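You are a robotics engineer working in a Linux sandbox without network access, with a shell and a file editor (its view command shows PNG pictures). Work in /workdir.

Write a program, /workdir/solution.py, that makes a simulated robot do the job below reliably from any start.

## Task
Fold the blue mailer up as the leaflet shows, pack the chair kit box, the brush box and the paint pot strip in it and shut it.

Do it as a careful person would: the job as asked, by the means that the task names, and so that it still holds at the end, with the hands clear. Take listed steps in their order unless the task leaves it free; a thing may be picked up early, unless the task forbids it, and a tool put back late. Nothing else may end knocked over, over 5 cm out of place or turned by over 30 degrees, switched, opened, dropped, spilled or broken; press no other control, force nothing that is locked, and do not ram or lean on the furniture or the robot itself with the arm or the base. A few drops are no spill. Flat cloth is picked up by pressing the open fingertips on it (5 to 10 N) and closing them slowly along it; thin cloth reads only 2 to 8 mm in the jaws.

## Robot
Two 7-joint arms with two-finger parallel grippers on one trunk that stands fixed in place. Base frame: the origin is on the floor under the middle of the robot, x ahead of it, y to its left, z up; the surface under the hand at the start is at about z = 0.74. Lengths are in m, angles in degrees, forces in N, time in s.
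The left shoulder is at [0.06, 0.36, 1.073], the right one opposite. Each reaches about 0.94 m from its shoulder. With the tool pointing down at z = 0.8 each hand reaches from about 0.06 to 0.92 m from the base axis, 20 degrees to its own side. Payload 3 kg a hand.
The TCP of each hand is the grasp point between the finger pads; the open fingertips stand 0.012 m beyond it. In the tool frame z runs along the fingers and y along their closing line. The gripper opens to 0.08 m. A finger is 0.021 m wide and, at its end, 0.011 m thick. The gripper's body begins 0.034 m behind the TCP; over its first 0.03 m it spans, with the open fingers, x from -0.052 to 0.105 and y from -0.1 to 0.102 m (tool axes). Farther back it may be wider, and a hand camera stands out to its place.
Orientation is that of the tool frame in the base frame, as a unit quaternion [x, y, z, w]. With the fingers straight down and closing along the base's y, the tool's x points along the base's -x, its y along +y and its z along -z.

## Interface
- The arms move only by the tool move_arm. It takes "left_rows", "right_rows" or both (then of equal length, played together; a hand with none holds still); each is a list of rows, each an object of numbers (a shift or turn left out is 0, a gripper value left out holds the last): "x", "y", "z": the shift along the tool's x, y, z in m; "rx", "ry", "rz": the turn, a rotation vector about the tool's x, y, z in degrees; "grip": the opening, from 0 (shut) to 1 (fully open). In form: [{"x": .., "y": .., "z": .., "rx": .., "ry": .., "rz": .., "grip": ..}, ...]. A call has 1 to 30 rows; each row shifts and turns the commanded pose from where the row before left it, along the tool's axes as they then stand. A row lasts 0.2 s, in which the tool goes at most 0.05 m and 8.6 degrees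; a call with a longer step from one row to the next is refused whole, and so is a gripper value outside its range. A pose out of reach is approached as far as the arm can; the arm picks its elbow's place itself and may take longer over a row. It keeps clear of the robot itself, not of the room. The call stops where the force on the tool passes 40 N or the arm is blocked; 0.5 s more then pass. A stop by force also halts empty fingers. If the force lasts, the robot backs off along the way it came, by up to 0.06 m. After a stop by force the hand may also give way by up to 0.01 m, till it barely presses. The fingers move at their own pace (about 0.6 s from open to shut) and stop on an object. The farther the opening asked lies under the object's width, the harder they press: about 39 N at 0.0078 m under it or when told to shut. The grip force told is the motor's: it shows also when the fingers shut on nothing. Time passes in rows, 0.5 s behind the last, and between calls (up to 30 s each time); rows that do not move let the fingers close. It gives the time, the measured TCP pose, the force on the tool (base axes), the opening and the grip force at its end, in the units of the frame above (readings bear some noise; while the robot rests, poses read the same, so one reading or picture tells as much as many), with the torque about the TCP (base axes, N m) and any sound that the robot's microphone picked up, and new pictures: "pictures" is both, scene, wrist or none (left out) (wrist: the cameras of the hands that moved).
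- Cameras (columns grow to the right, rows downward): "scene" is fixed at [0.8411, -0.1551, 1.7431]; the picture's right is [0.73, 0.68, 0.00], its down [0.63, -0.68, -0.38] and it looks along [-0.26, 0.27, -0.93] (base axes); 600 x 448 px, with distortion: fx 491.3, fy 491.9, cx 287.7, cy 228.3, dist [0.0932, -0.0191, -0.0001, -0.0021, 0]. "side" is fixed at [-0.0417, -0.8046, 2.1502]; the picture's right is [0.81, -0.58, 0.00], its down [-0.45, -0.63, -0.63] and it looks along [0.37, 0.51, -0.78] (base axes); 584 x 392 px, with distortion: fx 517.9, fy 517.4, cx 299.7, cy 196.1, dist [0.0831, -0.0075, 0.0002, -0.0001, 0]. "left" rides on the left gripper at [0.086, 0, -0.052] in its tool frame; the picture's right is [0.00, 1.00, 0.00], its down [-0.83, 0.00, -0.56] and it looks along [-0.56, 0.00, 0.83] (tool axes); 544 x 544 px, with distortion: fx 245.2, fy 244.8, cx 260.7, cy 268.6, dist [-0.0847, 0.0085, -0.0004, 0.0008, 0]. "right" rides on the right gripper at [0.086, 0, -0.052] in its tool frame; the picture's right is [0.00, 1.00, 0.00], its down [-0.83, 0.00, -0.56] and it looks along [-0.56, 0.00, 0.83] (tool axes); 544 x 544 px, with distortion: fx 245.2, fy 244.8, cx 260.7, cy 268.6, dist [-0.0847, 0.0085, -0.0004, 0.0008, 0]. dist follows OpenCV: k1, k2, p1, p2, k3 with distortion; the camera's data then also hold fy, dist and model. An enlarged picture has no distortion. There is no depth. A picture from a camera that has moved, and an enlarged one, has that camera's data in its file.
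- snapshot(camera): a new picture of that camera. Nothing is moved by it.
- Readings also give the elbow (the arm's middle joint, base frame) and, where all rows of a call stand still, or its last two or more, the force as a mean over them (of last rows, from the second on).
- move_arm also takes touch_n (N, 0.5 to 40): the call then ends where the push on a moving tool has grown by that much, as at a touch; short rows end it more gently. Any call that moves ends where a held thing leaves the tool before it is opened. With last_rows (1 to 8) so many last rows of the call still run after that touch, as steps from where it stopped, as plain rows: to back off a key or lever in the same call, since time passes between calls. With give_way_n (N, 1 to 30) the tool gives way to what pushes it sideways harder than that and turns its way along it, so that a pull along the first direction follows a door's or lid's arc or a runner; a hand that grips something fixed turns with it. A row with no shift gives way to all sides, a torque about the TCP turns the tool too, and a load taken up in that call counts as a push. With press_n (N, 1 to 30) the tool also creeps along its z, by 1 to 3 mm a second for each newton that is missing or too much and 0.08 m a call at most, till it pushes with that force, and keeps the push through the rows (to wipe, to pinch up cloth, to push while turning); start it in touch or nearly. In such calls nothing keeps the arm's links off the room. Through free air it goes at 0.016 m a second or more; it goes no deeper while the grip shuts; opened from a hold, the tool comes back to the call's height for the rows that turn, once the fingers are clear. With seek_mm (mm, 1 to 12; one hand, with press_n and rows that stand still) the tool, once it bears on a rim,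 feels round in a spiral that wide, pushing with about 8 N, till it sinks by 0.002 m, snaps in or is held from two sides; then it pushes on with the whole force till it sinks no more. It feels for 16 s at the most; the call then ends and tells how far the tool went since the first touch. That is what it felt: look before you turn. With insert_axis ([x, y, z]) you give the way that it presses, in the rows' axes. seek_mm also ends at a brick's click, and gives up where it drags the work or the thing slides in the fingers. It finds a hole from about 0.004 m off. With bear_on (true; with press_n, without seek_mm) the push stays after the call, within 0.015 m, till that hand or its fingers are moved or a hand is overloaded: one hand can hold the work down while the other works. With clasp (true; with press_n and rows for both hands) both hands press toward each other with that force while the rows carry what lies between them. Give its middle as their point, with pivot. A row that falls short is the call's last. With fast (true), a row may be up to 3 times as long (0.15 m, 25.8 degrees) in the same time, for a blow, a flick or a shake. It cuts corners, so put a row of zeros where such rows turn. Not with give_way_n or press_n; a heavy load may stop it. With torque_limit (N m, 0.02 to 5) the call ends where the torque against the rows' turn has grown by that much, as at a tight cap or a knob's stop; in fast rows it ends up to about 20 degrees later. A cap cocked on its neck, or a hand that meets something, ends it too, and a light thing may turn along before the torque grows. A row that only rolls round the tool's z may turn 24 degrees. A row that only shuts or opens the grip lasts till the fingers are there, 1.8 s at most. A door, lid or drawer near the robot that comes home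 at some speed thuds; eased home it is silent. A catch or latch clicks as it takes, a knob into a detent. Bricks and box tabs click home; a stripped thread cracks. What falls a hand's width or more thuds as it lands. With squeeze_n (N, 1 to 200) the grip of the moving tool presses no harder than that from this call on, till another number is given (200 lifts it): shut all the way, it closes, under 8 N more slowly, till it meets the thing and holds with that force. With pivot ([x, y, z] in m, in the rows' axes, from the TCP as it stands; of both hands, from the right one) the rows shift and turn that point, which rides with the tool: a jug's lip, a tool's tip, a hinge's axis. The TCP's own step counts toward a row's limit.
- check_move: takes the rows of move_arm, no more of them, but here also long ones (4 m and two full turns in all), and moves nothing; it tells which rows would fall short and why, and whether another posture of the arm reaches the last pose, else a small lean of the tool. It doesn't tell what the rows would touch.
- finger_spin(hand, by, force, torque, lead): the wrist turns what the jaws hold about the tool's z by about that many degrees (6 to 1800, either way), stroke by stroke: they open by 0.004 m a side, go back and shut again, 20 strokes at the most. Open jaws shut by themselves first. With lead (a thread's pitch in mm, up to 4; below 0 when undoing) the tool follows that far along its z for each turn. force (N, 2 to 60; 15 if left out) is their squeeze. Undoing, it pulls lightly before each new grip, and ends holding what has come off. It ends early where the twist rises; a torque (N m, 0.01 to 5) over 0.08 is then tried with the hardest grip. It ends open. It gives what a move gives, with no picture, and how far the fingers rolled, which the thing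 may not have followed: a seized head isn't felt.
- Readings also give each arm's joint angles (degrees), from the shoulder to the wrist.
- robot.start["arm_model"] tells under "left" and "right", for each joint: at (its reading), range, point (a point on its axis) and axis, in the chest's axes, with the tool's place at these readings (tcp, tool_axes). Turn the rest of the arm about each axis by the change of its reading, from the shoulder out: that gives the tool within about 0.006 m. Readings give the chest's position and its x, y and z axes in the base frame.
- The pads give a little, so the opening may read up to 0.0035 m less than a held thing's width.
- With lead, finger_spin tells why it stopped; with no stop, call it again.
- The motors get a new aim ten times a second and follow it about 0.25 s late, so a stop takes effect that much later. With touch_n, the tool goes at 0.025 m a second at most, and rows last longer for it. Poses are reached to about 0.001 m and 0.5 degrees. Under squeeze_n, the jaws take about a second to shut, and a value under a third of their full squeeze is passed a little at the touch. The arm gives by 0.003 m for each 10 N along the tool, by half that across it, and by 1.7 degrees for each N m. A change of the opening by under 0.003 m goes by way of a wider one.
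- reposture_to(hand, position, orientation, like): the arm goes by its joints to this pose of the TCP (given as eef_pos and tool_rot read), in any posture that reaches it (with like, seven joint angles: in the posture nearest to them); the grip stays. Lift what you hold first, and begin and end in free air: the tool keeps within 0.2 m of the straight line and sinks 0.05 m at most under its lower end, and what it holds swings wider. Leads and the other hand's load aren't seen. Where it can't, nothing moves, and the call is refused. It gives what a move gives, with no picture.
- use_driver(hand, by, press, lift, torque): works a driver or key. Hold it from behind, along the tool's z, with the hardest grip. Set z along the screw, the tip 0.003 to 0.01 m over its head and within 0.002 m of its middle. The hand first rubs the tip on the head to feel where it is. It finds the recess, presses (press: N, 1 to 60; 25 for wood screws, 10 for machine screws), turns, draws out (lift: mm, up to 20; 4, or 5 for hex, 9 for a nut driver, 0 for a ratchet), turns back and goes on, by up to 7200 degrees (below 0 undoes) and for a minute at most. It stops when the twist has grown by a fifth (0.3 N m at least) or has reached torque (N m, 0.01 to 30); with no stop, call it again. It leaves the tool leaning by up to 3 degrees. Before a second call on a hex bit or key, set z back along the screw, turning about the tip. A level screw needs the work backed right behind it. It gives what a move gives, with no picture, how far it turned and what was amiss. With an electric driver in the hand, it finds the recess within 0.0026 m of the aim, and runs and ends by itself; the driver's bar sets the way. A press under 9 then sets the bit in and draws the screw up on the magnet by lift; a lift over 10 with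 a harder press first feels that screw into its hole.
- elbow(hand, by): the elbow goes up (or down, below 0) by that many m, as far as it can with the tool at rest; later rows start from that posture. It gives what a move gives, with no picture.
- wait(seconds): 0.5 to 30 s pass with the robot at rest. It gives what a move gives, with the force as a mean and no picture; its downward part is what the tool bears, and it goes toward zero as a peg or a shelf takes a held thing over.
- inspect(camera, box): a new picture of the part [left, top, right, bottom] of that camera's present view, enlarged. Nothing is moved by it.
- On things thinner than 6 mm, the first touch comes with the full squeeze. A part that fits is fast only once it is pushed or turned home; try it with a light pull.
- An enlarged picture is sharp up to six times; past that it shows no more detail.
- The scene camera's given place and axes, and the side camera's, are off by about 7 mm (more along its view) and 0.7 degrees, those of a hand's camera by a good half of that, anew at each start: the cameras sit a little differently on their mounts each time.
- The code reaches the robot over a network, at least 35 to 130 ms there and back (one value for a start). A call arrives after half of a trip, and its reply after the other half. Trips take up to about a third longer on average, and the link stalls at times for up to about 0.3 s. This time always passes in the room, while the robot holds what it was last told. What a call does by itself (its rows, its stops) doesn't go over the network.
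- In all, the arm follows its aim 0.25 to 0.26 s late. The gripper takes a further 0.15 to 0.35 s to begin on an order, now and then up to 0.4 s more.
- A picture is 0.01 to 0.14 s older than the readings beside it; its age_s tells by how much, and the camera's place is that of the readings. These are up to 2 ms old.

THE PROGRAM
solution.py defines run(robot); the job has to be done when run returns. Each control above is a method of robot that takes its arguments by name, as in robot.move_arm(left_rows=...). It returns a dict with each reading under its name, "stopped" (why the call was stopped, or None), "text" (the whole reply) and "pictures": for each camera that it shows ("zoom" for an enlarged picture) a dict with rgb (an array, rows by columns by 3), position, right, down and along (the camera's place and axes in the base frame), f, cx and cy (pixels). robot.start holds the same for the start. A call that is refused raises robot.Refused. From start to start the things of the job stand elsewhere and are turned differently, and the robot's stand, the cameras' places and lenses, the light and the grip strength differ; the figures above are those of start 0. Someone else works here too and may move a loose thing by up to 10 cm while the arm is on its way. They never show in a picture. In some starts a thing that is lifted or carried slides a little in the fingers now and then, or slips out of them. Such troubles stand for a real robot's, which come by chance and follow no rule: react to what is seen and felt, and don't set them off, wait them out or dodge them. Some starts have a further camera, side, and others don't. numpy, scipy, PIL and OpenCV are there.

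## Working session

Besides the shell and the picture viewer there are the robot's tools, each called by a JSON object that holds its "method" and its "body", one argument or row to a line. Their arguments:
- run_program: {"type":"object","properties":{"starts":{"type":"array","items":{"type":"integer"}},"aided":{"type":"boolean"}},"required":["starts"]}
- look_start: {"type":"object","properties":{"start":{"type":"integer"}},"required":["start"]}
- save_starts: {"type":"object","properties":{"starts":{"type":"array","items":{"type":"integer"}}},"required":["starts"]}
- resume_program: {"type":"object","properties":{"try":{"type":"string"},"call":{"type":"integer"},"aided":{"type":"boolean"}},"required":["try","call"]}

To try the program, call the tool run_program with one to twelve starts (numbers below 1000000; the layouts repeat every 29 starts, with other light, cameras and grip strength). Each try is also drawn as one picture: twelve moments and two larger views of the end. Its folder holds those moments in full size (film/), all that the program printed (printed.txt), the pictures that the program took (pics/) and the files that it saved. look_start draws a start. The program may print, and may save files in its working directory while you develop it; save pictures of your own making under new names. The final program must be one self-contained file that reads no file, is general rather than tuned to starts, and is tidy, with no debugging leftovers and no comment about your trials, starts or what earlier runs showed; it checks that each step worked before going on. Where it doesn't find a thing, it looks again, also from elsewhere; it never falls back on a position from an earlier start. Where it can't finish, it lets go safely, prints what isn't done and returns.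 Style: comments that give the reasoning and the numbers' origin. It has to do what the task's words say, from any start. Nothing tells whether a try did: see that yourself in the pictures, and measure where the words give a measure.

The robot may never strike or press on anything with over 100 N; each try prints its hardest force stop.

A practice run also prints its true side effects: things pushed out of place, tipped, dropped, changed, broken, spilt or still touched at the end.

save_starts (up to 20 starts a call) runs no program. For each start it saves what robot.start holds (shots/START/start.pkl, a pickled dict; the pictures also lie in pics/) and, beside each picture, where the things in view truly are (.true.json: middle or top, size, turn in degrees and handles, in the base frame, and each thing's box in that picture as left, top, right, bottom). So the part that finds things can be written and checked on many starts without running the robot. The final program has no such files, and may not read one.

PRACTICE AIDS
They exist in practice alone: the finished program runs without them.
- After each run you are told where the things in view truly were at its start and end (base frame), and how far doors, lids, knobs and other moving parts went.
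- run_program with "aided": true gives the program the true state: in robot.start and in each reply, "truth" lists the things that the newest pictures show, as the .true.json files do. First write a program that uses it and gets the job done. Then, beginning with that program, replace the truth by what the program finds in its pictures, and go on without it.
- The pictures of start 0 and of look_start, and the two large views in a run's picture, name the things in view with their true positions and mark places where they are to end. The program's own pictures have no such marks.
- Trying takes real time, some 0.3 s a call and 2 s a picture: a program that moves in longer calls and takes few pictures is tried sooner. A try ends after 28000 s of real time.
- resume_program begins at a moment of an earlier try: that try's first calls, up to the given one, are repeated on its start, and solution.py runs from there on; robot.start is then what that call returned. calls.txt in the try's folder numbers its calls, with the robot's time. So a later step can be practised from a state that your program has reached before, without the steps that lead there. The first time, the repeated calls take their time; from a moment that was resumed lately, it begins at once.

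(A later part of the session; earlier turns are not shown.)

```bash
cd /workdir; ls dev runs | head -150; cat dev/lib.py
```

```text
dev:
ch.py
ch_old.py
e1.py
e10.py
e11.py
e12.py
e13.py
e14.py
e15.py
e16.py
e17.py
e18.py
e19.py
e2.py
e20.py
e21.py
e22.py
e23.py
e24.py
e25.py
e26.py
e27.py
e28.py
e3.py
e4.py
e5.py
e6.py
e7.py
e8.py
e9.py
f
layouts.py
layouts2.py
lg
lib.py
mk.sh
ortho.py
real.py
rs.py
sim.py
t1.py

runs:
003_start25
004_start25
005_start25
006_start25
007_start25
008_start25
009_start25
010_start25
011_start25
012_start25
013_start25
014_start25
015_start25
016_start25
017_start25
018_start25
019_start25
020_start25
021_start25
022_start25
023_start25
024_start25
025_start25
026_start25
027_start25
028_start25
029_start25
030_start25
031_start25
032_start25
033_start25
034_start25
035_start25
036_start25
037_start25
038_start25
039_start25
040_start25
041_start25
042_start25
043_start25
044_start25
045_start25
046_start25
047_start25
048_start25
049_start25
050_start25
050_start27
051_start25
052_start25
053_start25
import numpy as np, cv2, json, pickle
from scipy.spatial.transform import Rotation as Rot
np.set_printoptions(precision=4, suppress=True, linewidth=160)
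X,Y,Z=np.eye(3)
def rot(axis,deg):
    a=np.asarray(axis,float); return Rot.from_rotvec(a/np.linalg.norm(a)*np.radians(deg)).as_matrix()
def unit(v):
    v=np.asarray(v,float); return v/np.linalg.norm(v)
def frame(z,y):
    z=unit(z); y=np.asarray(y,float); y=unit(y-z*(y@z)); return np.column_stack([np.cross(y,z),y,z])
DOWN=frame(-Z,Y)
class Bot:
    def __init__(s,robot):
        s.r=robot; s.last=robot.start; s.n=0
        s.cmd={}; s.grip={}; s.err={'left':np.zeros(3),'right':np.zeros(3)}
        for h in('left','right'):
            s.sync(h); s.grip[h]=float(np.clip(s.last[h+'_finger_gap']/0.08,0,1))
    def pose(s,h): return np.array(s.last[h+'_eef_pos']),Rot.from_quat(s.last[h+'_tool_rot']).as_matrix()
    def sync(s,h):
        p,R=s.pose(h); F=s.F(h)*(np.linalg.norm(s.F(h))>2.5); s.cmd[h]=(p-R@((R.T@F)*(0.00015,0.00015,0.0003)),R)
    def F(s,h): return np.array(s.last[h+'_contact_force'])
    def line(s,a,b,step=0.04,turn=7.0,n=None):
        (p0,R0),(p1,R1)=a,b
        w=Rot.from_matrix(R0.T@R1).as_rotvec()
        if n is None: n=max(1,int(np.ceil(max(np.linalg.norm(p1-p0)/step,np.degrees(np.linalg.norm(w))/turn))))
        return [(p0+(p1-p0)*k/n,R0@Rot.from_rotvec(w*k/n).as_matrix()) for k in range(1,n+1)]
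    def rows(s,h,poses):
        p,R=s.cmd[h]; out=[]
        for q in poses:
            d=R.T@(q[0]-p); w=np.degrees(Rot.from_matrix(R.T@q[1]).as_rotvec())
            row=dict(x=float(d[0]),y=float(d[1]),z=float(d[2]),rx=float(w[0]),ry=float(w[1]),rz=float(w[2]))
            if len(q)>2 and q[2] is not None: row['grip']=float(q[2])
            out.append(row); p,R=q[0],q[1]
        return out
    def play(s,paths,**kw):
        n=max(len(v) for v in paths.values())
        paths={h:list(v)+[v[-1][:2]]*(n-len(v)) for h,v in paths.items()}
        pics=kw.pop('pictures',None)
        for i in range(0,n,30):
            a={h+'_rows':s.rows(h,v[i:i+30]) for h,v in paths.items()}
            if pics and i+30>=n: a['pictures']=pics
            s.last=s.r.move_arm(**a,**kw); s.n+=1
            note=extra(s.last)
            for h,v in paths.items():
                s.cmd[h]=v[i:i+30][-1][:2]; s.err[h]=s.pose(h)[0]-s.cmd[h][0]
                if s.last['stopped'] or 'out of reach' in note or 'press_n' in kw or np.linalg.norm(s.F(h))<2.5: s.sync(h)
            if note: print('  ',note[:150])
            if 'out of reach' in note and max(np.linalg.norm(s.err[h]) for h in paths)>0.004 and 'press_n' not in kw: raise RuntimeError('short')
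            if s.last['stopped']:
                if 'passed its limit' in s.last['stopped']: raise RuntimeError('force stop')
                return s.last
        return s.last
    def path(s,h,pts,step=0.04,turn=7.0):
        a=s.cmd[h]; out=[]
        for b in pts:
            b2=(np.array(b[0],float),b[1]); seg=s.line(a,b2,step,turn)
            if len(b)>2: seg[0]=seg[0]+(b[2],)
            out+=seg; a=b2
        return out
    def go(s,h,*pts,step=0.04,turn=7.0,**kw): return s.play({h:s.path(h,pts,step,turn)},**kw)
    def setgrip(s,h,g,**kw): return s.play({h:[s.cmd[h]+(g,)]},**kw)
    def call(s,name,**kw):
        r=getattr(s.r,name)(**kw); s.n+=1
        if 'left_eef_pos' in r: s.last=r
        return r
    def show(s,h,tag='',M=None):
        p,R=s.pose(h); e=s.err[h]; F=s.F(h)
        if M is not None: p=M.loc(p); e=M.R.T@e; F=M.R.T@F
        print(f"#{s.n} {tag} {h[0]} p={np.round(p*1000,1)} err={np.round(e*1000,1)} F={np.round(F,1)} T={np.linalg.norm(s.last[h+'_torque']):.2f} gap={s.last[h+'_finger_gap']*1000:.1f} q={np.round(s.last[h+'_joint angles']).astype(int).tolist()}")
class Fr:
    def __init__(s,c,yaw): s.c=np.array(c,float); s.yaw=yaw; s.R=rot(Z,yaw)
    def P(s,x,y,z): return s.c+s.R@np.array([x,y,z])/1000.
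    def loc(s,p): return s.R.T@(np.array(p)-s.c)
    def T(s,z,y): return s.R@frame(z,y)
def things(r):
    t=r.get('truth',[])
    if isinstance(t,dict): t=t.get('things',t)
    return {x['name']:x for x in t}
def angles(r):
    t=things(r)
    o=' '.join(''.join(w[0] for w in n.split()[2:]).upper()+f"={x['now']:.0f}" for n,x in sorted(t.items()) if 'now' in x)
    if 'blue mailer' in t: m=t['blue mailer']; o+=f" | {m['centre']} yaw {m['yaw']} tilt {m['tilt']}"
    return o
def mailer(r):
    m=things(r)['blue mailer']; return Fr([m['centre'][0],m['centre'][1],0.74],m['yaw'])
def project(pic,P):
    P=np.asarray(P,float)-pic['position']; z=P@pic['along']; x=P@pic['right']/z; y=P@pic['down']/z
    if 'dist' in pic:
        k1,k2,p1,p2,k3=pic['dist']; r2=x*x+y*y; k=1+r2*(k1+r2*(k2+r2*k3))
        x,y=x*k+2*p1*x*y+p2*(r2+2*x*x),y*k+p1*(r2+2*y*y)+2*p2*x*y
    return np.stack([pic['cx']+pic['f']*x,pic['cy']+pic.get('fy',pic['f'])*y],-1)
CAM=np.array([0.086,0,-0.052]); CAM_ALONG=unit([-0.563,0,0.8264])
def cam_pose(eye,target,right):
    """tool pose that puts the hand camera at eye, looking at target"""
    a=unit(np.array(target)-eye); R=frame(a,right)@frame(CAM_ALONG,Y).T
    return np.array(eye)-R@CAM,R

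TIP=np.array([0,0,0.012])
def tip(p,R,off=TIP): return (np.array(p)-R@off,R)
def see(b,tag='',cam='scene'):
    r=b.call('snapshot',camera=cam); print(f'   [{b.n}] {tag}:',angles(r)); return r

def extra(r):
    return ' | '.join(l for l in r['text'].split('\n') if not l.startswith(('time','left_','right_','chest','left joints allow','right joints allow','stops so far')))
def lean(M,az,t):
    """tool frame whose body leans by t degrees toward azimuth az (mailer frame), camera on the upper side"""
    d=np.array([np.cos(np.radians(az)),np.sin(np.radians(az)),0]); t=np.radians(t)
    z=-Z*np.cos(t)-d*np.sin(t); x=-d*np.cos(t)+Z*np.sin(t)
    return M.R@np.column_stack([x,np.cross(z,x),z])
_LOG=open('log.txt','w') if __name__ not in('lib','__main__') else None
if _LOG:
    _print=print
    def print(*a): _print(*a,file=_LOG,flush=True)
def still(b,h,n=2,**kw): return b.play({h:[b.cmd[h]]*n},**kw)
def bear(b,h,n=15,rows=8):
    R=b.cmd[h][1]
    still(b,h,4,press_n=6,insert_axis=[float(v) for v in R.T@(-Z)])
    r=b.play({h:[b.cmd[h]]*rows},press_n=n,bear_on=True,insert_axis=[float(v) for v in R.T@(-Z)]); b.sync(h); return r

def ang(r,n): return things(r).get('blue mailer '+n,{'now':np.nan})['now']
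def drag_to(b,h,c,yaw,n=6,N=5,gain=1.9):
    for k in range(n):
        M=mailer(see(b,'drag'))
        d=np.array(c)-M.c[:2]; da=(yaw-M.yaw+180)%360-180
        if np.linalg.norm(d)<0.005 and abs(da)<4: return M
        R0=M.R@frame(-Z,-Y); R1=rot(Z,da*gain)@R0
        d=d*gain; d*=min(1,0.08/np.linalg.norm(d)); s=M.P(0,0,7)
        b.go(h,tip(s+0.04*Z,R0)+(1,)); b.go(h,tip(s,R0),step=0.02); still(b,h,6,press_n=N); b.sync(h); b.show(h,'down',M)
        p=b.cmd[h][0]; q=p+np.append(d,0)
        b.go(h,(q,R1),step=0.008,turn=3,press_n=N); b.sync(h); b.show(h,'dragged',M); q=b.cmd[h][0]; b.go(h,(q+0.03*Z,R1),(q+(0.03,-0.15,0.08),R1))
    return mailer(see(b))
```

```bash
cd /workdir; cat dev/ch.py
```

```text
OTHER={'left':'right','right':'left'}; SIDE={'left':-1,'right':1}
def cs(a): return np.cos(np.radians(a)),np.sin(np.radians(a))
GR={'right':dict(x=62,r=62,ob=0),'left':dict(x=55,r=57,ob=30)}
def hold(M,h,a,hy=-51.5,hz=1.5,wall=None,back=0):
    """pinch on the front wall; hinge at (hy,hz), tool plane at angle a, wall at angle wall"""
    s=SIDE[h]; c,n=cs(a if wall is None else wall); g=GR[h]
    R=M.R@rot(X,90-a)@rot(Y,s*g['ob'])@frame(-Z,-Y*s)
    return (M.P(s*g['x'],hy-g['r']*c,hz+g['r']*n)-back/1000*R[:,2],R)
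def rest(M,h): return (M.P(SIDE[h]*260,-20,230),M.R@rot(Z,SIDE[h]*45)@frame(-Z,-X))
def park(b,M,h): b.go(h,rest(M,h))
def low(p,R):
    """pose whose lowest fingertip corner is at the height of p"""
    return tip(np.array(p)+Z*(0.0105*abs(R[2,0])+0.011*abs(R[2,1])),R)
def down(b,h): return [float(v) for v in b.cmd[h][1].T@-Z]
def pin(b,h,M,x,y,az,t,N):
    R=lean(M,az,t); b.go(h,low(M.P(x,y,110),R)+(0,),low(M.P(x,y,25),R)); b.go(h,low(M.P(x,y,8),R),step=0.01)
    still(b,h,4,press_n=6,insert_axis=down(b,h)); still(b,h,5,press_n=N,insert_axis=down(b,h),bear_on=True)
    for k in range(2):
        F=b.F(h)*(1,1,0)
        if np.linalg.norm(F)<2: break
        p,R=b.cmd[h]; b.play({h:[(p+F/3500,R)]*3},press_n=N,insert_axis=down(b,h),bear_on=True)
    b.sync(h); b.show(h,'pin',M)
def unpin(b,M,h):
    p,R=b.cmd[h]; b.go(h,(p+0.02*Z,R),(p+M.R@X*SIDE[h]*0.08+0.14*Z,R),rest(M,h))
def seat(b,M,h,N=5,a=90):
    still(b,h,10,press_n=N,insert_axis=down(b,h),bear_on=True); b.sync(h); b.show(h,'seat',M)
    GR[h]['r']=(M.loc(b.pose(h)[0])[2]*1000-1.5)/cs(a)[1]
def page(b,M,st,top=128,A1=62,A2=80):
    h='right'; GR[h].update(r=62,ob=0,x=62); pin(b,"left",M,-62,200,150,33,25)
    p,R=hold(M,h,35,wall=-8)
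    b.go(h,(p+np.array([-0.04,0,0.1]),R,0.9),(p+np.array([-0.04,0,0.0]),R),step=0.03); b.go(h,(p,R),hold(M,h,35,wall=20),step=0.01)
    b.play({h:[(q[0],q[1],0.9-0.81*k/11) for k,q in enumerate(b.line(b.cmd[h],hold(M,h,40),n=12))]}); b.setgrip(h,0); b.show(h,'pinch',M); st('pinch')
    at=lambda f,R=104: hold(M,h,np.interp(f,(0,top),(40,A1)),51.5-R*cs(f)[0],1.5+R*cs(f)[1])
    for f0,f1 in((0,55),(55,top)):
        b.play({h:[at(f) for f in np.linspace(f0,f1,12)[1:]]}); b.show(h,'page',M); st(f1)
    b.play({h:[at(f) for f in np.linspace(top-5,55,10)]}); unpin(b,M,'left'); st('unpinned')
    B=Fr(M.P(0,60,0),M.yaw)
    b.go(h,hold(B,h,A2,hz=6),step=0.008,turn=3); seat(b,B,h,a=A2); b.go(h,hold(B,h,A2,hz=1.5)); still(b,h,5,press_n=12,insert_axis=down(b,h),bear_on=True); st('down')
    return B
def lidpt(B,L,v,n=0):
    """(y,z) of the point v along the lid and n off its inner face"""
    c,s=cs(B+L); return 51.5+67.1*cs(B)[0]+v*c-n*s,1.5+67.1*cs(B)[1]+v*s+n*c
def tuckpose(M,h,B,L,T=0,x=60,u=48,e=None):
    y,z=lidpt(B,L,99.5); c,s=cs(B+L+T)
    return (M.P(SIDE[h]*x,y+u*c,z+u*s),M.R@rot(X,(B+L+T if e is None else e)-90)@M.R.T@lean(M,90-90*SIDE[h],90))
def take_tuck(b,M,h,st,B,L,T,e):
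    b.go(h,tuckpose(M,h,B+25,L-10,T,x=190,e=e+10)+(1,),tuckpose(M,h,B+3,L,T,x=130,e=e),tuckpose(M,h,B+3,L,T,e=e),step=0.03); st('at tuck')
    b.setgrip(h,0); b.show(h,'tuck',M); st('tuck pinched')
def swing(b,M,h,*K): b.go(h,*[tuckpose(M,h,*(np.add(p,np.subtract(q,p)*u))) for p,q in zip(K,K[1:]) for u in np.linspace(0.1,1,10)],step=0.015)
def drop_tuck(b,M,h):
    b.setgrip(h,0.8); p,R=b.cmd[h]; b.go(h,(p-0.1*R[:,2],R),(p-0.14*R[:,2]+0.08*Z,R),rest(M,h))
def crease_back(b,M,st,B0=38):
    h='left'; take_tuck(b,M,h,st,B0,-2,0,45)
    swing(b,M,h,(B0+3,-2,6),(90,-55,30),(138,-100,60)); b.show(h,'',M); st('138')
    swing(b,M,h,(138,-100,60),(110,-80,86)); st('tuck 92')
    swing(b,M,h,(110,-80,86),(70,-45,48)); drop_tuck(b,M,h); st('creased')
def slide(b,M,N,h,a=80):
    b.go(h,hold(M,h,a,hz=3),hold(N,h,a,hz=3),hold(N,h,a,hz=1),step=0.015); return N
def work(M,h,t,p=0):
    """closing line across the side wall, body leaning t outward and p to the front"""
    return M.R@rot(X,p)@rot(Y,SIDE[h]*t)@frame(-Z,-X)
def face(M,h,x,y,z,R,off):
    """pose with the fingertip point that lies off (mm) inboard of the tool's axis at (x outward,y,z)"""
    return tip(M.P(SIDE[h]*x,y,z),R,np.array([0,SIDE[h]*off/1000,0.012]))
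def overfold_front(b,M,st,N=(8,16,24)):
    h='right'; pin(b,'left',M,-140,-10,180,30,25)
    b.play({h:[hold(M,h,a,hz=0.5) for a in np.linspace(76,64,3)]}); b.setgrip(h,0.45)
    p,R=b.cmd[h]; R1=work(M,h,12)
    def at(a,k=0):
        c,s=cs(a); return tip(M.P(42,-51.5-54*c-(1.5+k)*s,1.5+54*s-(1.5+k)*c),R1,np.array([-0.0105,0,0.012]))
    b.go(h,(p-0.05*R[:,2],R),tip(M.P(42,-125,100),R1)+(0,),tip(M.P(42,-125,35),R1)); st('before')
    b.go(h,at(90),step=0.01); b.play({h:[at(a) for a in np.linspace(97,138,7)]})
    ax=[float(v) for v in R1.T@M.R@np.array([0,0.3,-0.954])]
    for n in N: still(b,h,5,press_n=n,insert_axis=ax)
    b.show(h,n,M); st(n)
    b.play({h:[at(a) for a in np.linspace(135,90,7)]}); b.go(h,tip(M.P(42,-85,50),R1),tip(M.P(42,-85,100),R1),step=0.015); st('over')
    grab(b,M,h); unpin(b,M,'left'); st('repinched')
def grab(b,M,h,N=10,a=86):
    GR[h].update(x=58,r=57,ob=30); p,R=hold(M,h,a,hz=1.5)
    b.go(h,(p-0.06*R[:,2]+0.03*Z,R,0.6),(p-0.04*R[:,2],R)); b.go(h,(p,R),step=0.02); b.setgrip(h,0)
    b.go(h,hold(M,h,90,hz=1.5)); lean_on(b,M,h,N)
def lean_on(b,M,h,N=10): still(b,h,5,press_n=N,insert_axis=down(b,h),bear_on=True); b.sync(h); b.show(h,'grab',M)
def letgo(b,M,h):
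    p,R=b.pose(h); b.go(h,(p,R)); b.setgrip(h,0.4); b.go(h,(p-0.07*R[:,2],R),rest(M,h))
def ear(b,M,h,e,st,lam=0,top=170,z=38,rho=30,t=22,p=0):
    R=work(M,h,t,p); hy=51.5+z*np.tan(np.radians(lam))
    def at(a,up=0):
        c,s=cs(a); k=1.5+10.5*abs(c)
        return face(M,h,85+rho*c+k*s,e*(hy-rho*s+k*c),z+up,R,11)
    y=e*(hy+30)
    b.go(h,face(M,h,165,y,130,R,11)+(0,),face(M,h,165,y,z,R,11)); b.go(h,face(M,h,116,y,z,R,11),at(0),step=0.01)
    b.play({h:[at(a) for a in np.arange(10,top+1,10)]}); b.show(h,'ear',M); st('ear held')
    b.play({h:[at(a) for a in np.arange(top-10,60,-10)]}); b.go(h,at(70,50),step=0.02); st('ear')
class Tipped(Fr):
    def __init__(s,M,h,f):
        k=SIDE[h]; s.R=M.R@rot(Y,-k*f); s.c=M.P(-k*89,0,0)+s.R@X*k*0.089
def raise_side(b,M,h,st,F=9,t=48,y=-12):
    o=OTHER[h]; R=lean(M,90-90*SIDE[h],t)
    def on(x,z,f=0): return tip(Tipped(M,h,f).P(SIDE[h]*x,y,z),R,np.array([0.0105,0,0.012]))
    def lift(a,f,r=104): return on(88+r*cs(a)[0],1.5+r*cs(a)[1],f)
    holder=lambda f: hold(Tipped(M,h,f),o,90,hz=1)
    b.go(h,on(255,120)+(0,),on(255,24))
    b.play({o:[holder(f) for f in np.linspace(0,F,6)]}); b.go(h,on(212,24),step=0.012); st('under')
    b.go(h,on(205,0,F),lift(19,F),step=0.008); st('ramp')
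    b.play({h:[lift(a,f) for a,f in zip(np.linspace(22,50,8),np.linspace(F*.9,0,8))],o:[holder(f) for f in np.linspace(F*.9,0,8)]}); lean_on(b,M,o); st('lowered')
    b.play({h:[lift(a,0) for a in np.linspace(57,97,7)]}); st('upright')
    b.go(h,on(60,94),on(50,80),step=0.008); st('over')
    b.go(h,on(70,105),on(130,112),on(190,110),on(210,150),step=0.02); st('raised')
# outer pad's end: x outward, z; lean; gap
ROLL=np.array([(200,85,40,56),(165,55,42,56),(135,32,45,56),(113,44,45,54),(100,50,45,54),(90,52,45,54),(90,52,35,50),(90,50,25,44),(90,45,15,38),(90.5,36,4,36),(91,29,0,33)],float)
def straddle(M,h,x,z,t,g,y=-3): return face(M,h,x,y,z,work(M,h,t),-g/2)+(g/80,)
def roll(b,M,h,st,y=-8):
    at=lambda *a: straddle(M,h,*a,y=y)
    b.go(h,at(200,140,40,56),at(*ROLL[0]))
    for k in range(len(ROLL)-1):
        b.play({h:[at(*(ROLL[k]+(ROLL[k+1]-ROLL[k])*u)) for u in np.linspace(0.25,1,4)]})
        if k in(1,4,7,9): st(f'down {k}')
    for N in (6,15): still(b,h,6,press_n=N)
    b.show(h,'',M); st(N)
    for g in (27,21,16,11):
        p,R=b.cmd[h]; q=M.loc(p)*1000; q[0]=SIDE[h]*(90.2-g/2)
        b.play({h:[(M.P(*q),R,g/80)]*4},press_n=15); b.show(h,'',M); st(g)
    b.setgrip(h,0.35); b.go(h,at(99,110,0,28)); st('rolled')
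    R=work(M,h,0); b.go(h,tip(M.P(SIDE[h]*85,0,110),R)+(0,)); b.setgrip(h,0); b.go(h,tip(M.P(SIDE[h]*85,0,78),R),step=0.01)
    for N in (5,15,28): still(b,h,6,press_n=N)
    b.show(h,'',M); st('seated')
    b.go(h,tip(M.P(SIDE[h]*85,0,120),R),rest(M,h))
def side_pin(b,M,h,y=-22,N=22,x=85.5):
    R=lean(M,90-90*SIDE[h],82); at=lambda x,z: tip(M.P(SIDE[h]*x,y,z),R,np.array([-0.0105,0,0.012]))
    b.go(h,at(x+70,120)+(0,),at(x,95)); b.go(h,at(x,74),step=0.01)
    still(b,h,4,press_n=6,insert_axis=down(b,h)); still(b,h,5,press_n=N,insert_axis=down(b,h),bear_on=True); b.sync(h); b.show(h,'side pin',M)
def side_unpin(b,M,h):
    p,R=b.cmd[h]; b.go(h,(p+0.02*Z,R),(p+M.R@X*SIDE[h]*0.1+0.09*Z,R),rest(M,h))
def wingpose(M,h,B,lam,a,n,phi,gap=0,v=52,off=None):
    """tool turned by phi about the wing's crease; the TCP, or with off the outer finger's end, at (a,n)"""
    s=SIDE[h]; V=np.array([0,*cs(lam)]); N=np.cross(X,V); c,k=cs(phi)
    y=s*N*c-X*k; R=M.R@frame(np.cross(-Y,y),y); p=M.P(s*(77.2+a),*lidpt(B,lam-B,v,n))
    return ((p,R) if off is None else tip(p,R,np.array([0,-s*(gap/2+off)/1000,0.012])))+(gap/80,)
PUSH=np.array([(19,41,0),(4,44,0),(-10,43,.05),(-23,39,.18),(-35,33,.36),(-46,25,.55),(-54,16,.75),(-57,6,1)])
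def wing(b,M,h,st,B=86,lam=35,end=-22):
    W=lambda *a,**k: wingpose(M,h,B,*a,v=57,**k)
    arc=lambda w,phi,g: W(lam,50*cs(w)[0],50*cs(w)[1],phi,g)
    b.go(h,W(lam,110,70,60,70),W(lam,85,25,38,70),arc(0,38,70),step=0.03); st('round wing')
    b.play({h:[arc(38*u,38,70-62*u) for u in np.linspace(0.1,1,10)]+[arc(w,w,8) for w in np.linspace(44,66,5)]}); st('66')
    push=lambda a,n,u,l=lam: W(l+(end-l)*u,a,n,66,24,off=0)
    b.go(h,*[push(*k) for k in PUSH[:3]],step=0.005)
    b.go(h,*[push(*k) for k in PUSH[3:]],step=0.008,turn=4); b.show(h,'',M); st('flat')
    b.go(h,*[push(*k,l=lam-8) for k in PUSH[-2:0:-1]],step=0.012)
    b.go(h,W(lam,10,50,66,24,off=0),W(lam,20,85,66,24,off=0),W(lam,90,110,66,24,off=0),step=0.02); park(b,M,h); st('wing')
def pack(b,M,st,name,width,level,I):
    h='right'; R=I.R@frame(-Z,Y)
    if (R.T@X)[0]>0.3 or ((R.T@X)[0]>-0.3 and R[1,0]>0): R=R@rot(Z,180)
    g=(width+24)/80; z=28+2
    b.go(h,(I.P(0,0,150),R,g),(I.P(0,0,z+30),R)); b.go(h,(I.P(0,0,z),R),step=0.01); b.setgrip(h,0); b.show(h,name); b.go(h,(I.P(0,0,z+30),R),step=0.01); st('lifted')
    R1=M.R@frame(-Z,-Y); z=max(37,3+16*(level+1)+3)
    b.go(h,(I.P(0,0,200),R),(M.P(0,-10,200),R1),(M.P(0,2,110),R1),step=0.03); b.go(h,(M.P(0,2,z),R1),step=0.01); b.show(h,'in',M); st('in')
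    b.setgrip(h,(width+10)/80); b.go(h,(M.P(0,2,110),R1),step=0.02); b.go(h,(M.P(0,-10,200),R1)); st('placed')
def shut(b,M,h,st,B=86,lam=28,x=50,dy=0,dz=0,G=62,TT=107):
    def pose(P,psi,g,x=x,t=90): return tip(M.P(SIDE[h]*x,P[0]+dy,P[1]+dz),M.R@rot(X,psi-180)@M.R.T@lean(M,90-90*SIDE[h],t))+(g/80,)
    def under(l,psi,n=-15,**k): return pose(lidpt(B,l-B,76,n),psi,0,**k)
    def jaws(e,w,psi,g=G): c,s=cs(psi); return pose(np.add(lidpt(89,91-e,99.5-w,-1.5),(g/2*c+10.5*s,g/2*s-10.5*c)),psi,g)
    def ridge(e,T,u):
        k=1.5*np.tan(np.radians(T/2)); c,s=cs(T); d=np.degrees(np.arcsin((u+k)*s/G))
        return jaws(e,G*cs(d)[0]-(u+k)*c-k,180-e+d)
    b.go(h,under(lam+40,180,x=180),under(lam,180,-36,x=130),under(lam,180,-36),step=0.03); st('under')
    b.go(h,*[under(lam+(105-lam)*u,175-55*u) for u in np.linspace(0,1,8)],step=0.012); st('upright')
    K=np.array([(72,40,50),(62,62,50),(54,82,49),(46,98,47),(38,TT,45),(32,TT,42),(26,TT-2,33),(21,TT-4,24)],float)
    b.play({h:[jaws(75,20,122,g) for g in np.linspace(0,G,6)]})
    for k in range(len(K)-1):
        b.go(h,*[ridge(*(K[k]+(K[k+1]-K[k])*u)) for u in np.linspace(0.2,1,5)])
        if k in(1,3,4,6): st(f'e={K[k+1,0]}')
    b.go(h,jaws(21,40,182),step=0.005)
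    b.play({h:[jaws(21-20*u,40-10*u,182) for u in np.linspace(0.1,1,10)]}); st('low')
    still(b,h,6,press_n=6,insert_axis=down(b,h)); b.show(h,'',M); st('pressed')
    p,R=b.cmd[h]; b.go(h,(p+0.05*Z,R),(p+0.1*Z-0.1*R[:,2],R),rest(M,h)); st('shut')
ITEM={'chair kit box':52,'brush box':32,'paint pot strip':22}
def stage(k,b,st,where,item,xc=0.54):
    L,R='left','right'; M=where()
    if k==0:
        M=page(b,M,st); crease_back(b,M,st); M=slide(b,M,Fr([max(xc,M.c[0]),M.c[1],0.74],-90),R)
    if k==1: overfold_front(b,M,st)
    if k==2: ear(b,M,L,1,st,lam=25); ear(b,M,L,-1,st); raise_side(b,M,L,st)
    if k==3:
        letgo(b,M,R); take_tuck(b,M,R,st,57,-43,48,65); swing(b,M,R,(60,-43,48),(94,-35,30)); st('back up')
        M=where(); roll(b,M,L,st); swing(b,M,R,(94,-35,30),(86,-40,45)); drop_tuck(b,M,R); st('left done')
    if k==4: grab(b,M,L); M=where(); ear(b,M,R,1,st,lam=4,p=10); ear(b,M,R,-1,st); raise_side(b,M,R,st)
    if k==5: roll(b,M,R,st)
    if k==6: wing(b,M,R,st,lam=45); letgo(b,M,L); M=where(); grab(b,M,R); wing(b,M,L,st,lam=30); letgo(b,M,R)
    if k==7:
        side_pin(b,M,L)
        for i,(n,w) in enumerate(ITEM.items()): pack(b,where(),st,n,w,i,item(n))
    if k==8: shut(b,M,R,st); side_unpin(b,M,L); st('end')
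def crease_back(b,M,st,B0=46):
    h='left'; take_tuck(b,M,h,st,B0,0,0,48)
    swing(b,M,h,(B0+3,0,0),(B0-2,0,-25)); b.show(h,'',M); st('bias')
    swing(b,M,h,(B0-2,0,-25),(B0+10,-28,-10)); b.show(h,'',M); st('kink')
    swing(b,M,h,(B0+10,-28,-10),(95,-70,25),(138,-100,60)); b.show(h,'',M); st('138')
    swing(b,M,h,(138,-100,60),(110,-80,86)); st('tuck 92')
    swing(b,M,h,(110,-80,86),(70,-45,48)); drop_tuck(b,M,h); st('creased')
OVERHANG=35
def forkpose(M,h,th,a,d,k,g,dy=0,dz=0):
    """the lower pad lies k under the front wall's free edge, its end d beyond it"""
    c,s=cs(th); C,S_=cs(a); y=-51.5-65.5*c-1.5*s+(d-12)*C+(g/2-k)*S_; z=1.5+65.5*s-1.5*c-(d-12)*S_+(g/2-k)*C
    return (M.P(SIDE[h]*62,y+dy,z+dz),hold(M,h,a)[1],g/80)
def forkpath(M,h,a0=48,a1=56):
    F=lambda *a,**k: forkpose(M,h,*a,**k)
    return [F(0,a0,22,4,48,dy=-21,dz=110),F(0,a0,22,4,48,dy=-21),F(0,a0,22,4,48)],[F(a1*u,a0+(a1-a0)*u,22-2*u,0,48) for u in np.linspace(0,1,12)],[F(a1,a1,20,0,g) for g in (38,28,18,10,3)]
def page(b,M,st,top=128,A0=56,A1=62,A2=80):
    h='right'; GR[h].update(r=57.5,ob=0,x=62); pin(b,"left",M,-62,200,150,33,25)
    A,B,C=forkpath(M,h)
    b.go(h,*A[:2],step=0.03); b.go(h,A[2],step=0.008); st('forked'); b.play({h:B}); b.show(h,'lifted',M); st('lifted'); b.play({h:C}); b.setgrip(h,0); b.show(h,'pinch',M); st('pinch')
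    at=lambda f,R=103.5: hold(M,h,np.interp(f,(0,top),(A0,A1)),51.5-R*cs(f)[0],1.5+R*cs(f)[1])
    for f0,f1 in((0,55),(55,top)):
        b.play({h:[at(f) for f in np.linspace(f0,f1,12)[1:]]}); b.show(h,'page',M); st(f1)
    b.play({h:[at(f) for f in np.linspace(top-5,60,10)]}); unpin(b,M,'left'); st('unpinned')
    B=Fr(M.P(0,-15,0),M.yaw)
    b.go(h,hold(B,h,A2,hz=6),step=0.008,turn=3); seat(b,B,h,a=A2); b.go(h,hold(B,h,A2,hz=1.5)); still(b,h,5,press_n=12,insert_axis=down(b,h),bear_on=True); st('down')
    return B
def lift_pin(b,h):
    p,R=b.cmd[h]; b.go(h,(p+0.02*Z,R),(p+0.06*Z,R))
def page(b,M,st,top=128,A0=56,A1=62,A2=80):
    h='right'; GR[h].update(r=57.5,ob=0,x=62); pin(b,"left",M,-45,5,150,33,25)
    A,B,C=forkpath(M,h)
    b.go(h,*A[:2],step=0.03); b.go(h,A[2],step=0.008); st('forked'); b.play({h:B}); b.show(h,'lifted',M); st('lifted'); b.play({h:C}); b.setgrip(h,0); b.show(h,'pinch',M); st('pinch')
    lift_pin(b,'left'); pin(b,"left",M,-62,200,150,33,25)
    at=lambda f,R=103.5: hold(M,h,np.interp(f,(0,top),(A0,A1)),51.5-R*cs(f)[0],1.5+R*cs(f)[1])
    for f0,f1 in((0,55),(55,top)):
        b.play({h:[at(f) for f in np.linspace(f0,f1,12)[1:]]}); b.show(h,'page',M); st(f1)
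    b.play({h:[at(f) for f in np.linspace(top-5,60,10)]}); unpin(b,M,'left'); st('unpinned')
    B=Fr(M.P(0,25,0),M.yaw)
    b.go(h,hold(B,h,A2,hz=6),step=0.008,turn=3); seat(b,B,h,a=A2); b.go(h,hold(B,h,A2,hz=1.5)); still(b,h,5,press_n=12,insert_axis=down(b,h),bear_on=True); st('down')
    return B
def wrap(a): return (a+180)%360-180
def notch(M,sx,sy,k,gap,z):
    return tip(M.P(sx*(143+gap),sy*(63.7+gap),z),M.R@rot(Z,90*k)@DOWN)
def cage(b,M,N,sy,z=0.8):
    """two fingertips in opposite notches carry the blank from M to N"""
    da=wrap(N.yaw-M.yaw); c0,c1=M.P(0,47,0),N.P(0,47,0)
    def at(u): R=rot(Z,M.yaw+da*u); return Fr(c0+(c1-c0)*u-R@Y*0.047,M.yaw+da*u)
    s=1 if (at(0.5).R@[143,63.7*sy,0])[1]>0 else -1
    arg={h:(s*g,s*g*sy,int(np.round((psi-at(0.5).yaw)/90))) for h,g,psi in(('left',1,30),('right',-1,75))}
    both=lambda f,**k: b.play({h:f(h) for h in arg},**k)
    both(lambda h:b.path(h,[notch(M,*arg[h],14,120)+(0,),notch(M,*arg[h],14,20)]))
    both(lambda h:b.path(h,[notch(M,*arg[h],14,5)],step=0.008))
    both(lambda h:[b.cmd[h]]*4,press_n=3)
    for h in arg: b.show(h,'table',M); b.sync(h)
    both(lambda h:[notch(M,*arg[h],14,z)]*2+b.line(notch(M,*arg[h],14,z),notch(M,*arg[h],0.7,z),step=0.004))
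    for h in arg: b.show(h,'caged',M)
    see(b,'caged','side')
    n=int(max(abs(da)/4,np.linalg.norm(c1-c0)/0.012,3))
    U=np.linspace(0,1,n+1)[1:]
    for V in np.array_split(U,3):
        both(lambda h:[notch(at(u),*arg[h],0.7,z) for u in V])
        for h in arg: b.show(h,'moved',at(V[-1]))
    both(lambda h:b.path(h,[notch(N,*arg[h],6,z+1),notch(N,*arg[h],10,25)],step=0.008)+b.line(notch(N,*arg[h],10,25),notch(N,*arg[h],40,130)))
    see(b,'carried','side')
def bring(b,where,E,y0):
    for k in range(4):
        M=where(); d=wrap(M.yaw+90); best=None
        for sy in(1,-1):
            lam=(d+24*sy+90)%180-90
            if abs(lam)>70: continue
            turn=np.clip(lam-d,-70,70)-lam
            cost=(round(abs(d+turn)),max(abs(lam),abs(lam+turn)))
            if best is None or cost<best[0]: best=(cost,sy,turn)
        cost,sy,turn=best; yaw=M.yaw+turn; print('bring',d,best)
        cage(b,M,Fr(np.array([E+0.129,y0,0.74])-rot(Z,yaw)@Y*0.047,yaw),sy)
        if cost[0]==0: return
def swing(b,M,h,*K,n=8):
    """keys: B, L, T, stretch"""
    K=[(tuple(k)+(0,))[:4] for k in K]; P=[np.add(p,np.subtract(q,p)*u) for p,q in zip(K,K[1:]) for u in np.linspace(0,1,n+1)[1:]]
    b.go(h,*[tuckpose(M,h,*k[:3],u=48+k[3]) for k in P],step=0.015)
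def strut(b,M,st,B0=50):
    h='left'
    swing(b,M,h,(B0+3,0,-3),(B0+5,0,-10,4),(72,0,-32,4),n=5); b.show(h,'',M); st('bias')
    swing(b,M,h,(72,0,-32,4),(84,-20,-24),(99,-45,-14),n=5); b.show(h,'',M); st('kink')
    swing(b,M,h,(99,-45,-14),(138,-100,40),n=14); b.show(h,'',M); st('138')
    swing(b,M,h,(138,-100,40),(112,-95,88)); b.show(h,'',M); st('tuck 92')
    swing(b,M,h,(112,-95,88),(70,-45,48)); drop_tuck(b,M,h); st('creased')
def crease_back(b,M,st,B0=50): take_tuck(b,M,'left',st,B0-3,0,0,B0); strut(b,M,st,B0)
def ear(b,M,h,e,st,B=(90,90),top=171,zmin=38,rho=33,t=20,p=0,g=44):
    R=work(M,h,t,p)
    def on(x,y,z): return face(M,h,x,e*y,z,R,g/2+5.5)
    def at(a,up=0):
        c,s=cs(a); C,S=cs(np.interp(a,(90,top),B)); d=np.interp(a,(50,95),(57,28)); n=rho*s-1.5*c
        u=unit([s,c*S]); k=5.5*abs(u[0])+10.5*abs(u[1])
        return on(85+rho*c+1.5*s+k*u[0],51.5+d*C-n*S+k*u[1],max(zmin,1.5+28*S+(n if a>90 else 0)*C)+up)
    y=51.5+64*cs(B[0])[0]+26
    b.go(h,on(165,y,130)+(g/80,),on(165,y,zmin+4)); b.go(h,on(120,y,zmin+4),at(0),step=0.012)
    b.play({h:[at(a) for a in np.linspace(10,top,17)]}); b.show(h,'ear',M); st('ear held')
    b.play({h:[at(a) for a in np.arange(top-15,60,-15)]}); b.go(h,at(66,55),step=0.025); st('ear')
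def tipped(y,z,f):
    c,s=cs(f); return 51.5-(51.5-y)*c+z*s,(51.5-y)*s+z*c
def raise_side(b,M,h,st,F=30,kappa=0,t=50):
    o=OTHER[h]; R=lean(M,90-90*SIDE[h],t)
    def on(x,y,z): return tip(M.P(SIDE[h]*x,y,z),R,np.array([0.0105,0,0.012]))
    def lift(a,f,r=108):
        y,z=tipped(np.interp(a,(30,70),(-27,-1)),r*cs(a)[1],f); return on(88+r*cs(a)[0],y-11,z)
    holder=lambda f: hold(M,o,90+kappa*f,*tipped(-51.5,1.0,f))
    p=on(202,tipped(-27,0,F)[0]-11,19)[0]
    b.go(h,(p-0.1*R[:,2]+0.03*Z,R,0),(p-0.06*R[:,2],R))
    b.play({o:[holder(f) for f in np.linspace(0,F,8)]}); b.go(h,(p,R),step=0.012); st('under')
    b.play({h:b.line(b.cmd[h],lift(0,F,112),n=3)+[lift(a,F) for a in np.linspace(5,30,6)]}); st('ramp')
    K=list(zip(np.linspace(33,55,8),np.linspace(F*.9,0,8)))
    b.play({h:[lift(a,f) for a,f in K],o:[holder(f) for a,f in K]}); lean_on(b,M,o); st('lowered')
    b.play({h:[lift(a,0,104) for a in np.linspace(61,97,7)]}); st('upright')
    b.go(h,on(60,-12,94),on(50,-12,80),step=0.008); st('over')
    b.go(h,on(70,-12,105),on(130,-12,112),on(190,-12,110),on(210,-12,150),step=0.02); st('raised')
def stage(k,b,st,where,item,xc=0.54):
    L,R='left','right'; M=where()
    if k==0:
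        M=page(b,M,st); crease_back(b,M,st); M=slide(b,M,Fr([max(xc,M.c[0]),M.c[1],0.74],-90),R)
    if k==1: overfold_front(b,M,st)
    if k==2: ear(b,M,L,1,st,B=(62,46),zmin=28); ear(b,M,L,-1,st); raise_side(b,M,L,st)
    if k==3:
        letgo(b,M,R); st('free'); M=where(); take_tuck(b,M,R,st,54,-47,45,55); swing(b,M,R,(57,-47,45),(94,-35,30)); st('back up')
        M=where(); roll(b,M,L,st); swing(b,M,R,(94,-35,30),(86,-40,45)); drop_tuck(b,M,R); st('left done')
    if k==4: grab(b,M,L); M=where(); ear(b,M,R,1,st,B=(87,84),p=10); ear(b,M,R,-1,st); raise_side(b,M,R,st,26,1)
    if k==5: roll(b,M,R,st)
    if k==6: wing(b,M,R,st,lam=45); letgo(b,M,L); M=where(); grab(b,M,R); wing(b,M,L,st,lam=30); letgo(b,M,R)
    if k==7:
        side_pin(b,M,L)
        for i,(n,w) in enumerate(ITEM.items()): pack(b,where(),st,n,w,i,item(n))
    if k==8: shut(b,M,R,st); side_unpin(b,M,L); st('end')
def insist(b,paths,**k):
    for i in range(3):
        if not b.play(paths,**k)['stopped']: return
def roll(b,M,h,st,y=-4):
    at=lambda *a: straddle(M,h,*a,y=y)
    b.go(h,at(200,140,40,56),at(*ROLL[0]))
    for k0,k1 in((0,5),(5,10)):
        b.play({h:[at(*(ROLL[k]+(ROLL[k+1]-ROLL[k])*u)) for k in range(k0,k1) for u in np.linspace(0.25,1,4)]}); st(f'down {k1}')
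    for N in (6,15): still(b,h,5,press_n=N)
    b.show(h,'',M); st(N); z=M.loc(b.pose(h)[0])[2]*1000-12
    for g in (27,21,15,10): insist(b,{h:[at(90.2,z+4,0,g)]*3}); b.show(h,'',M); st(g)
    insist(b,{h:[at(90.2,z+4,0,9.6)[:2]+(0,)]*3}); b.show(h,'',M); st('shut')
    insist(b,{h:[at(90.2,z+4,0,9.6)[:2]+(0,)]*4},squeeze_n=5); b.show(h,'',M); st('eased')
    for N in (6,15,28): still(b,h,5,press_n=N); b.show(h,'',M); st(N)
    b.setgrip(h,0.35,squeeze_n=200); b.go(h,at(99,110,0,28)); st('rolled')
def seat_top(b,M,h,st):
    R=work(M,h,0); b.go(h,tip(M.P(SIDE[h]*85,0,110),R)+(0,)); b.setgrip(h,0); b.go(h,tip(M.P(SIDE[h]*85,0,78),R),step=0.01)
    for N in (5,15,28): still(b,h,6,press_n=N)
    b.show(h,'',M); st('seated')
    b.go(h,tip(M.P(SIDE[h]*85,0,120),R),rest(M,h))
```

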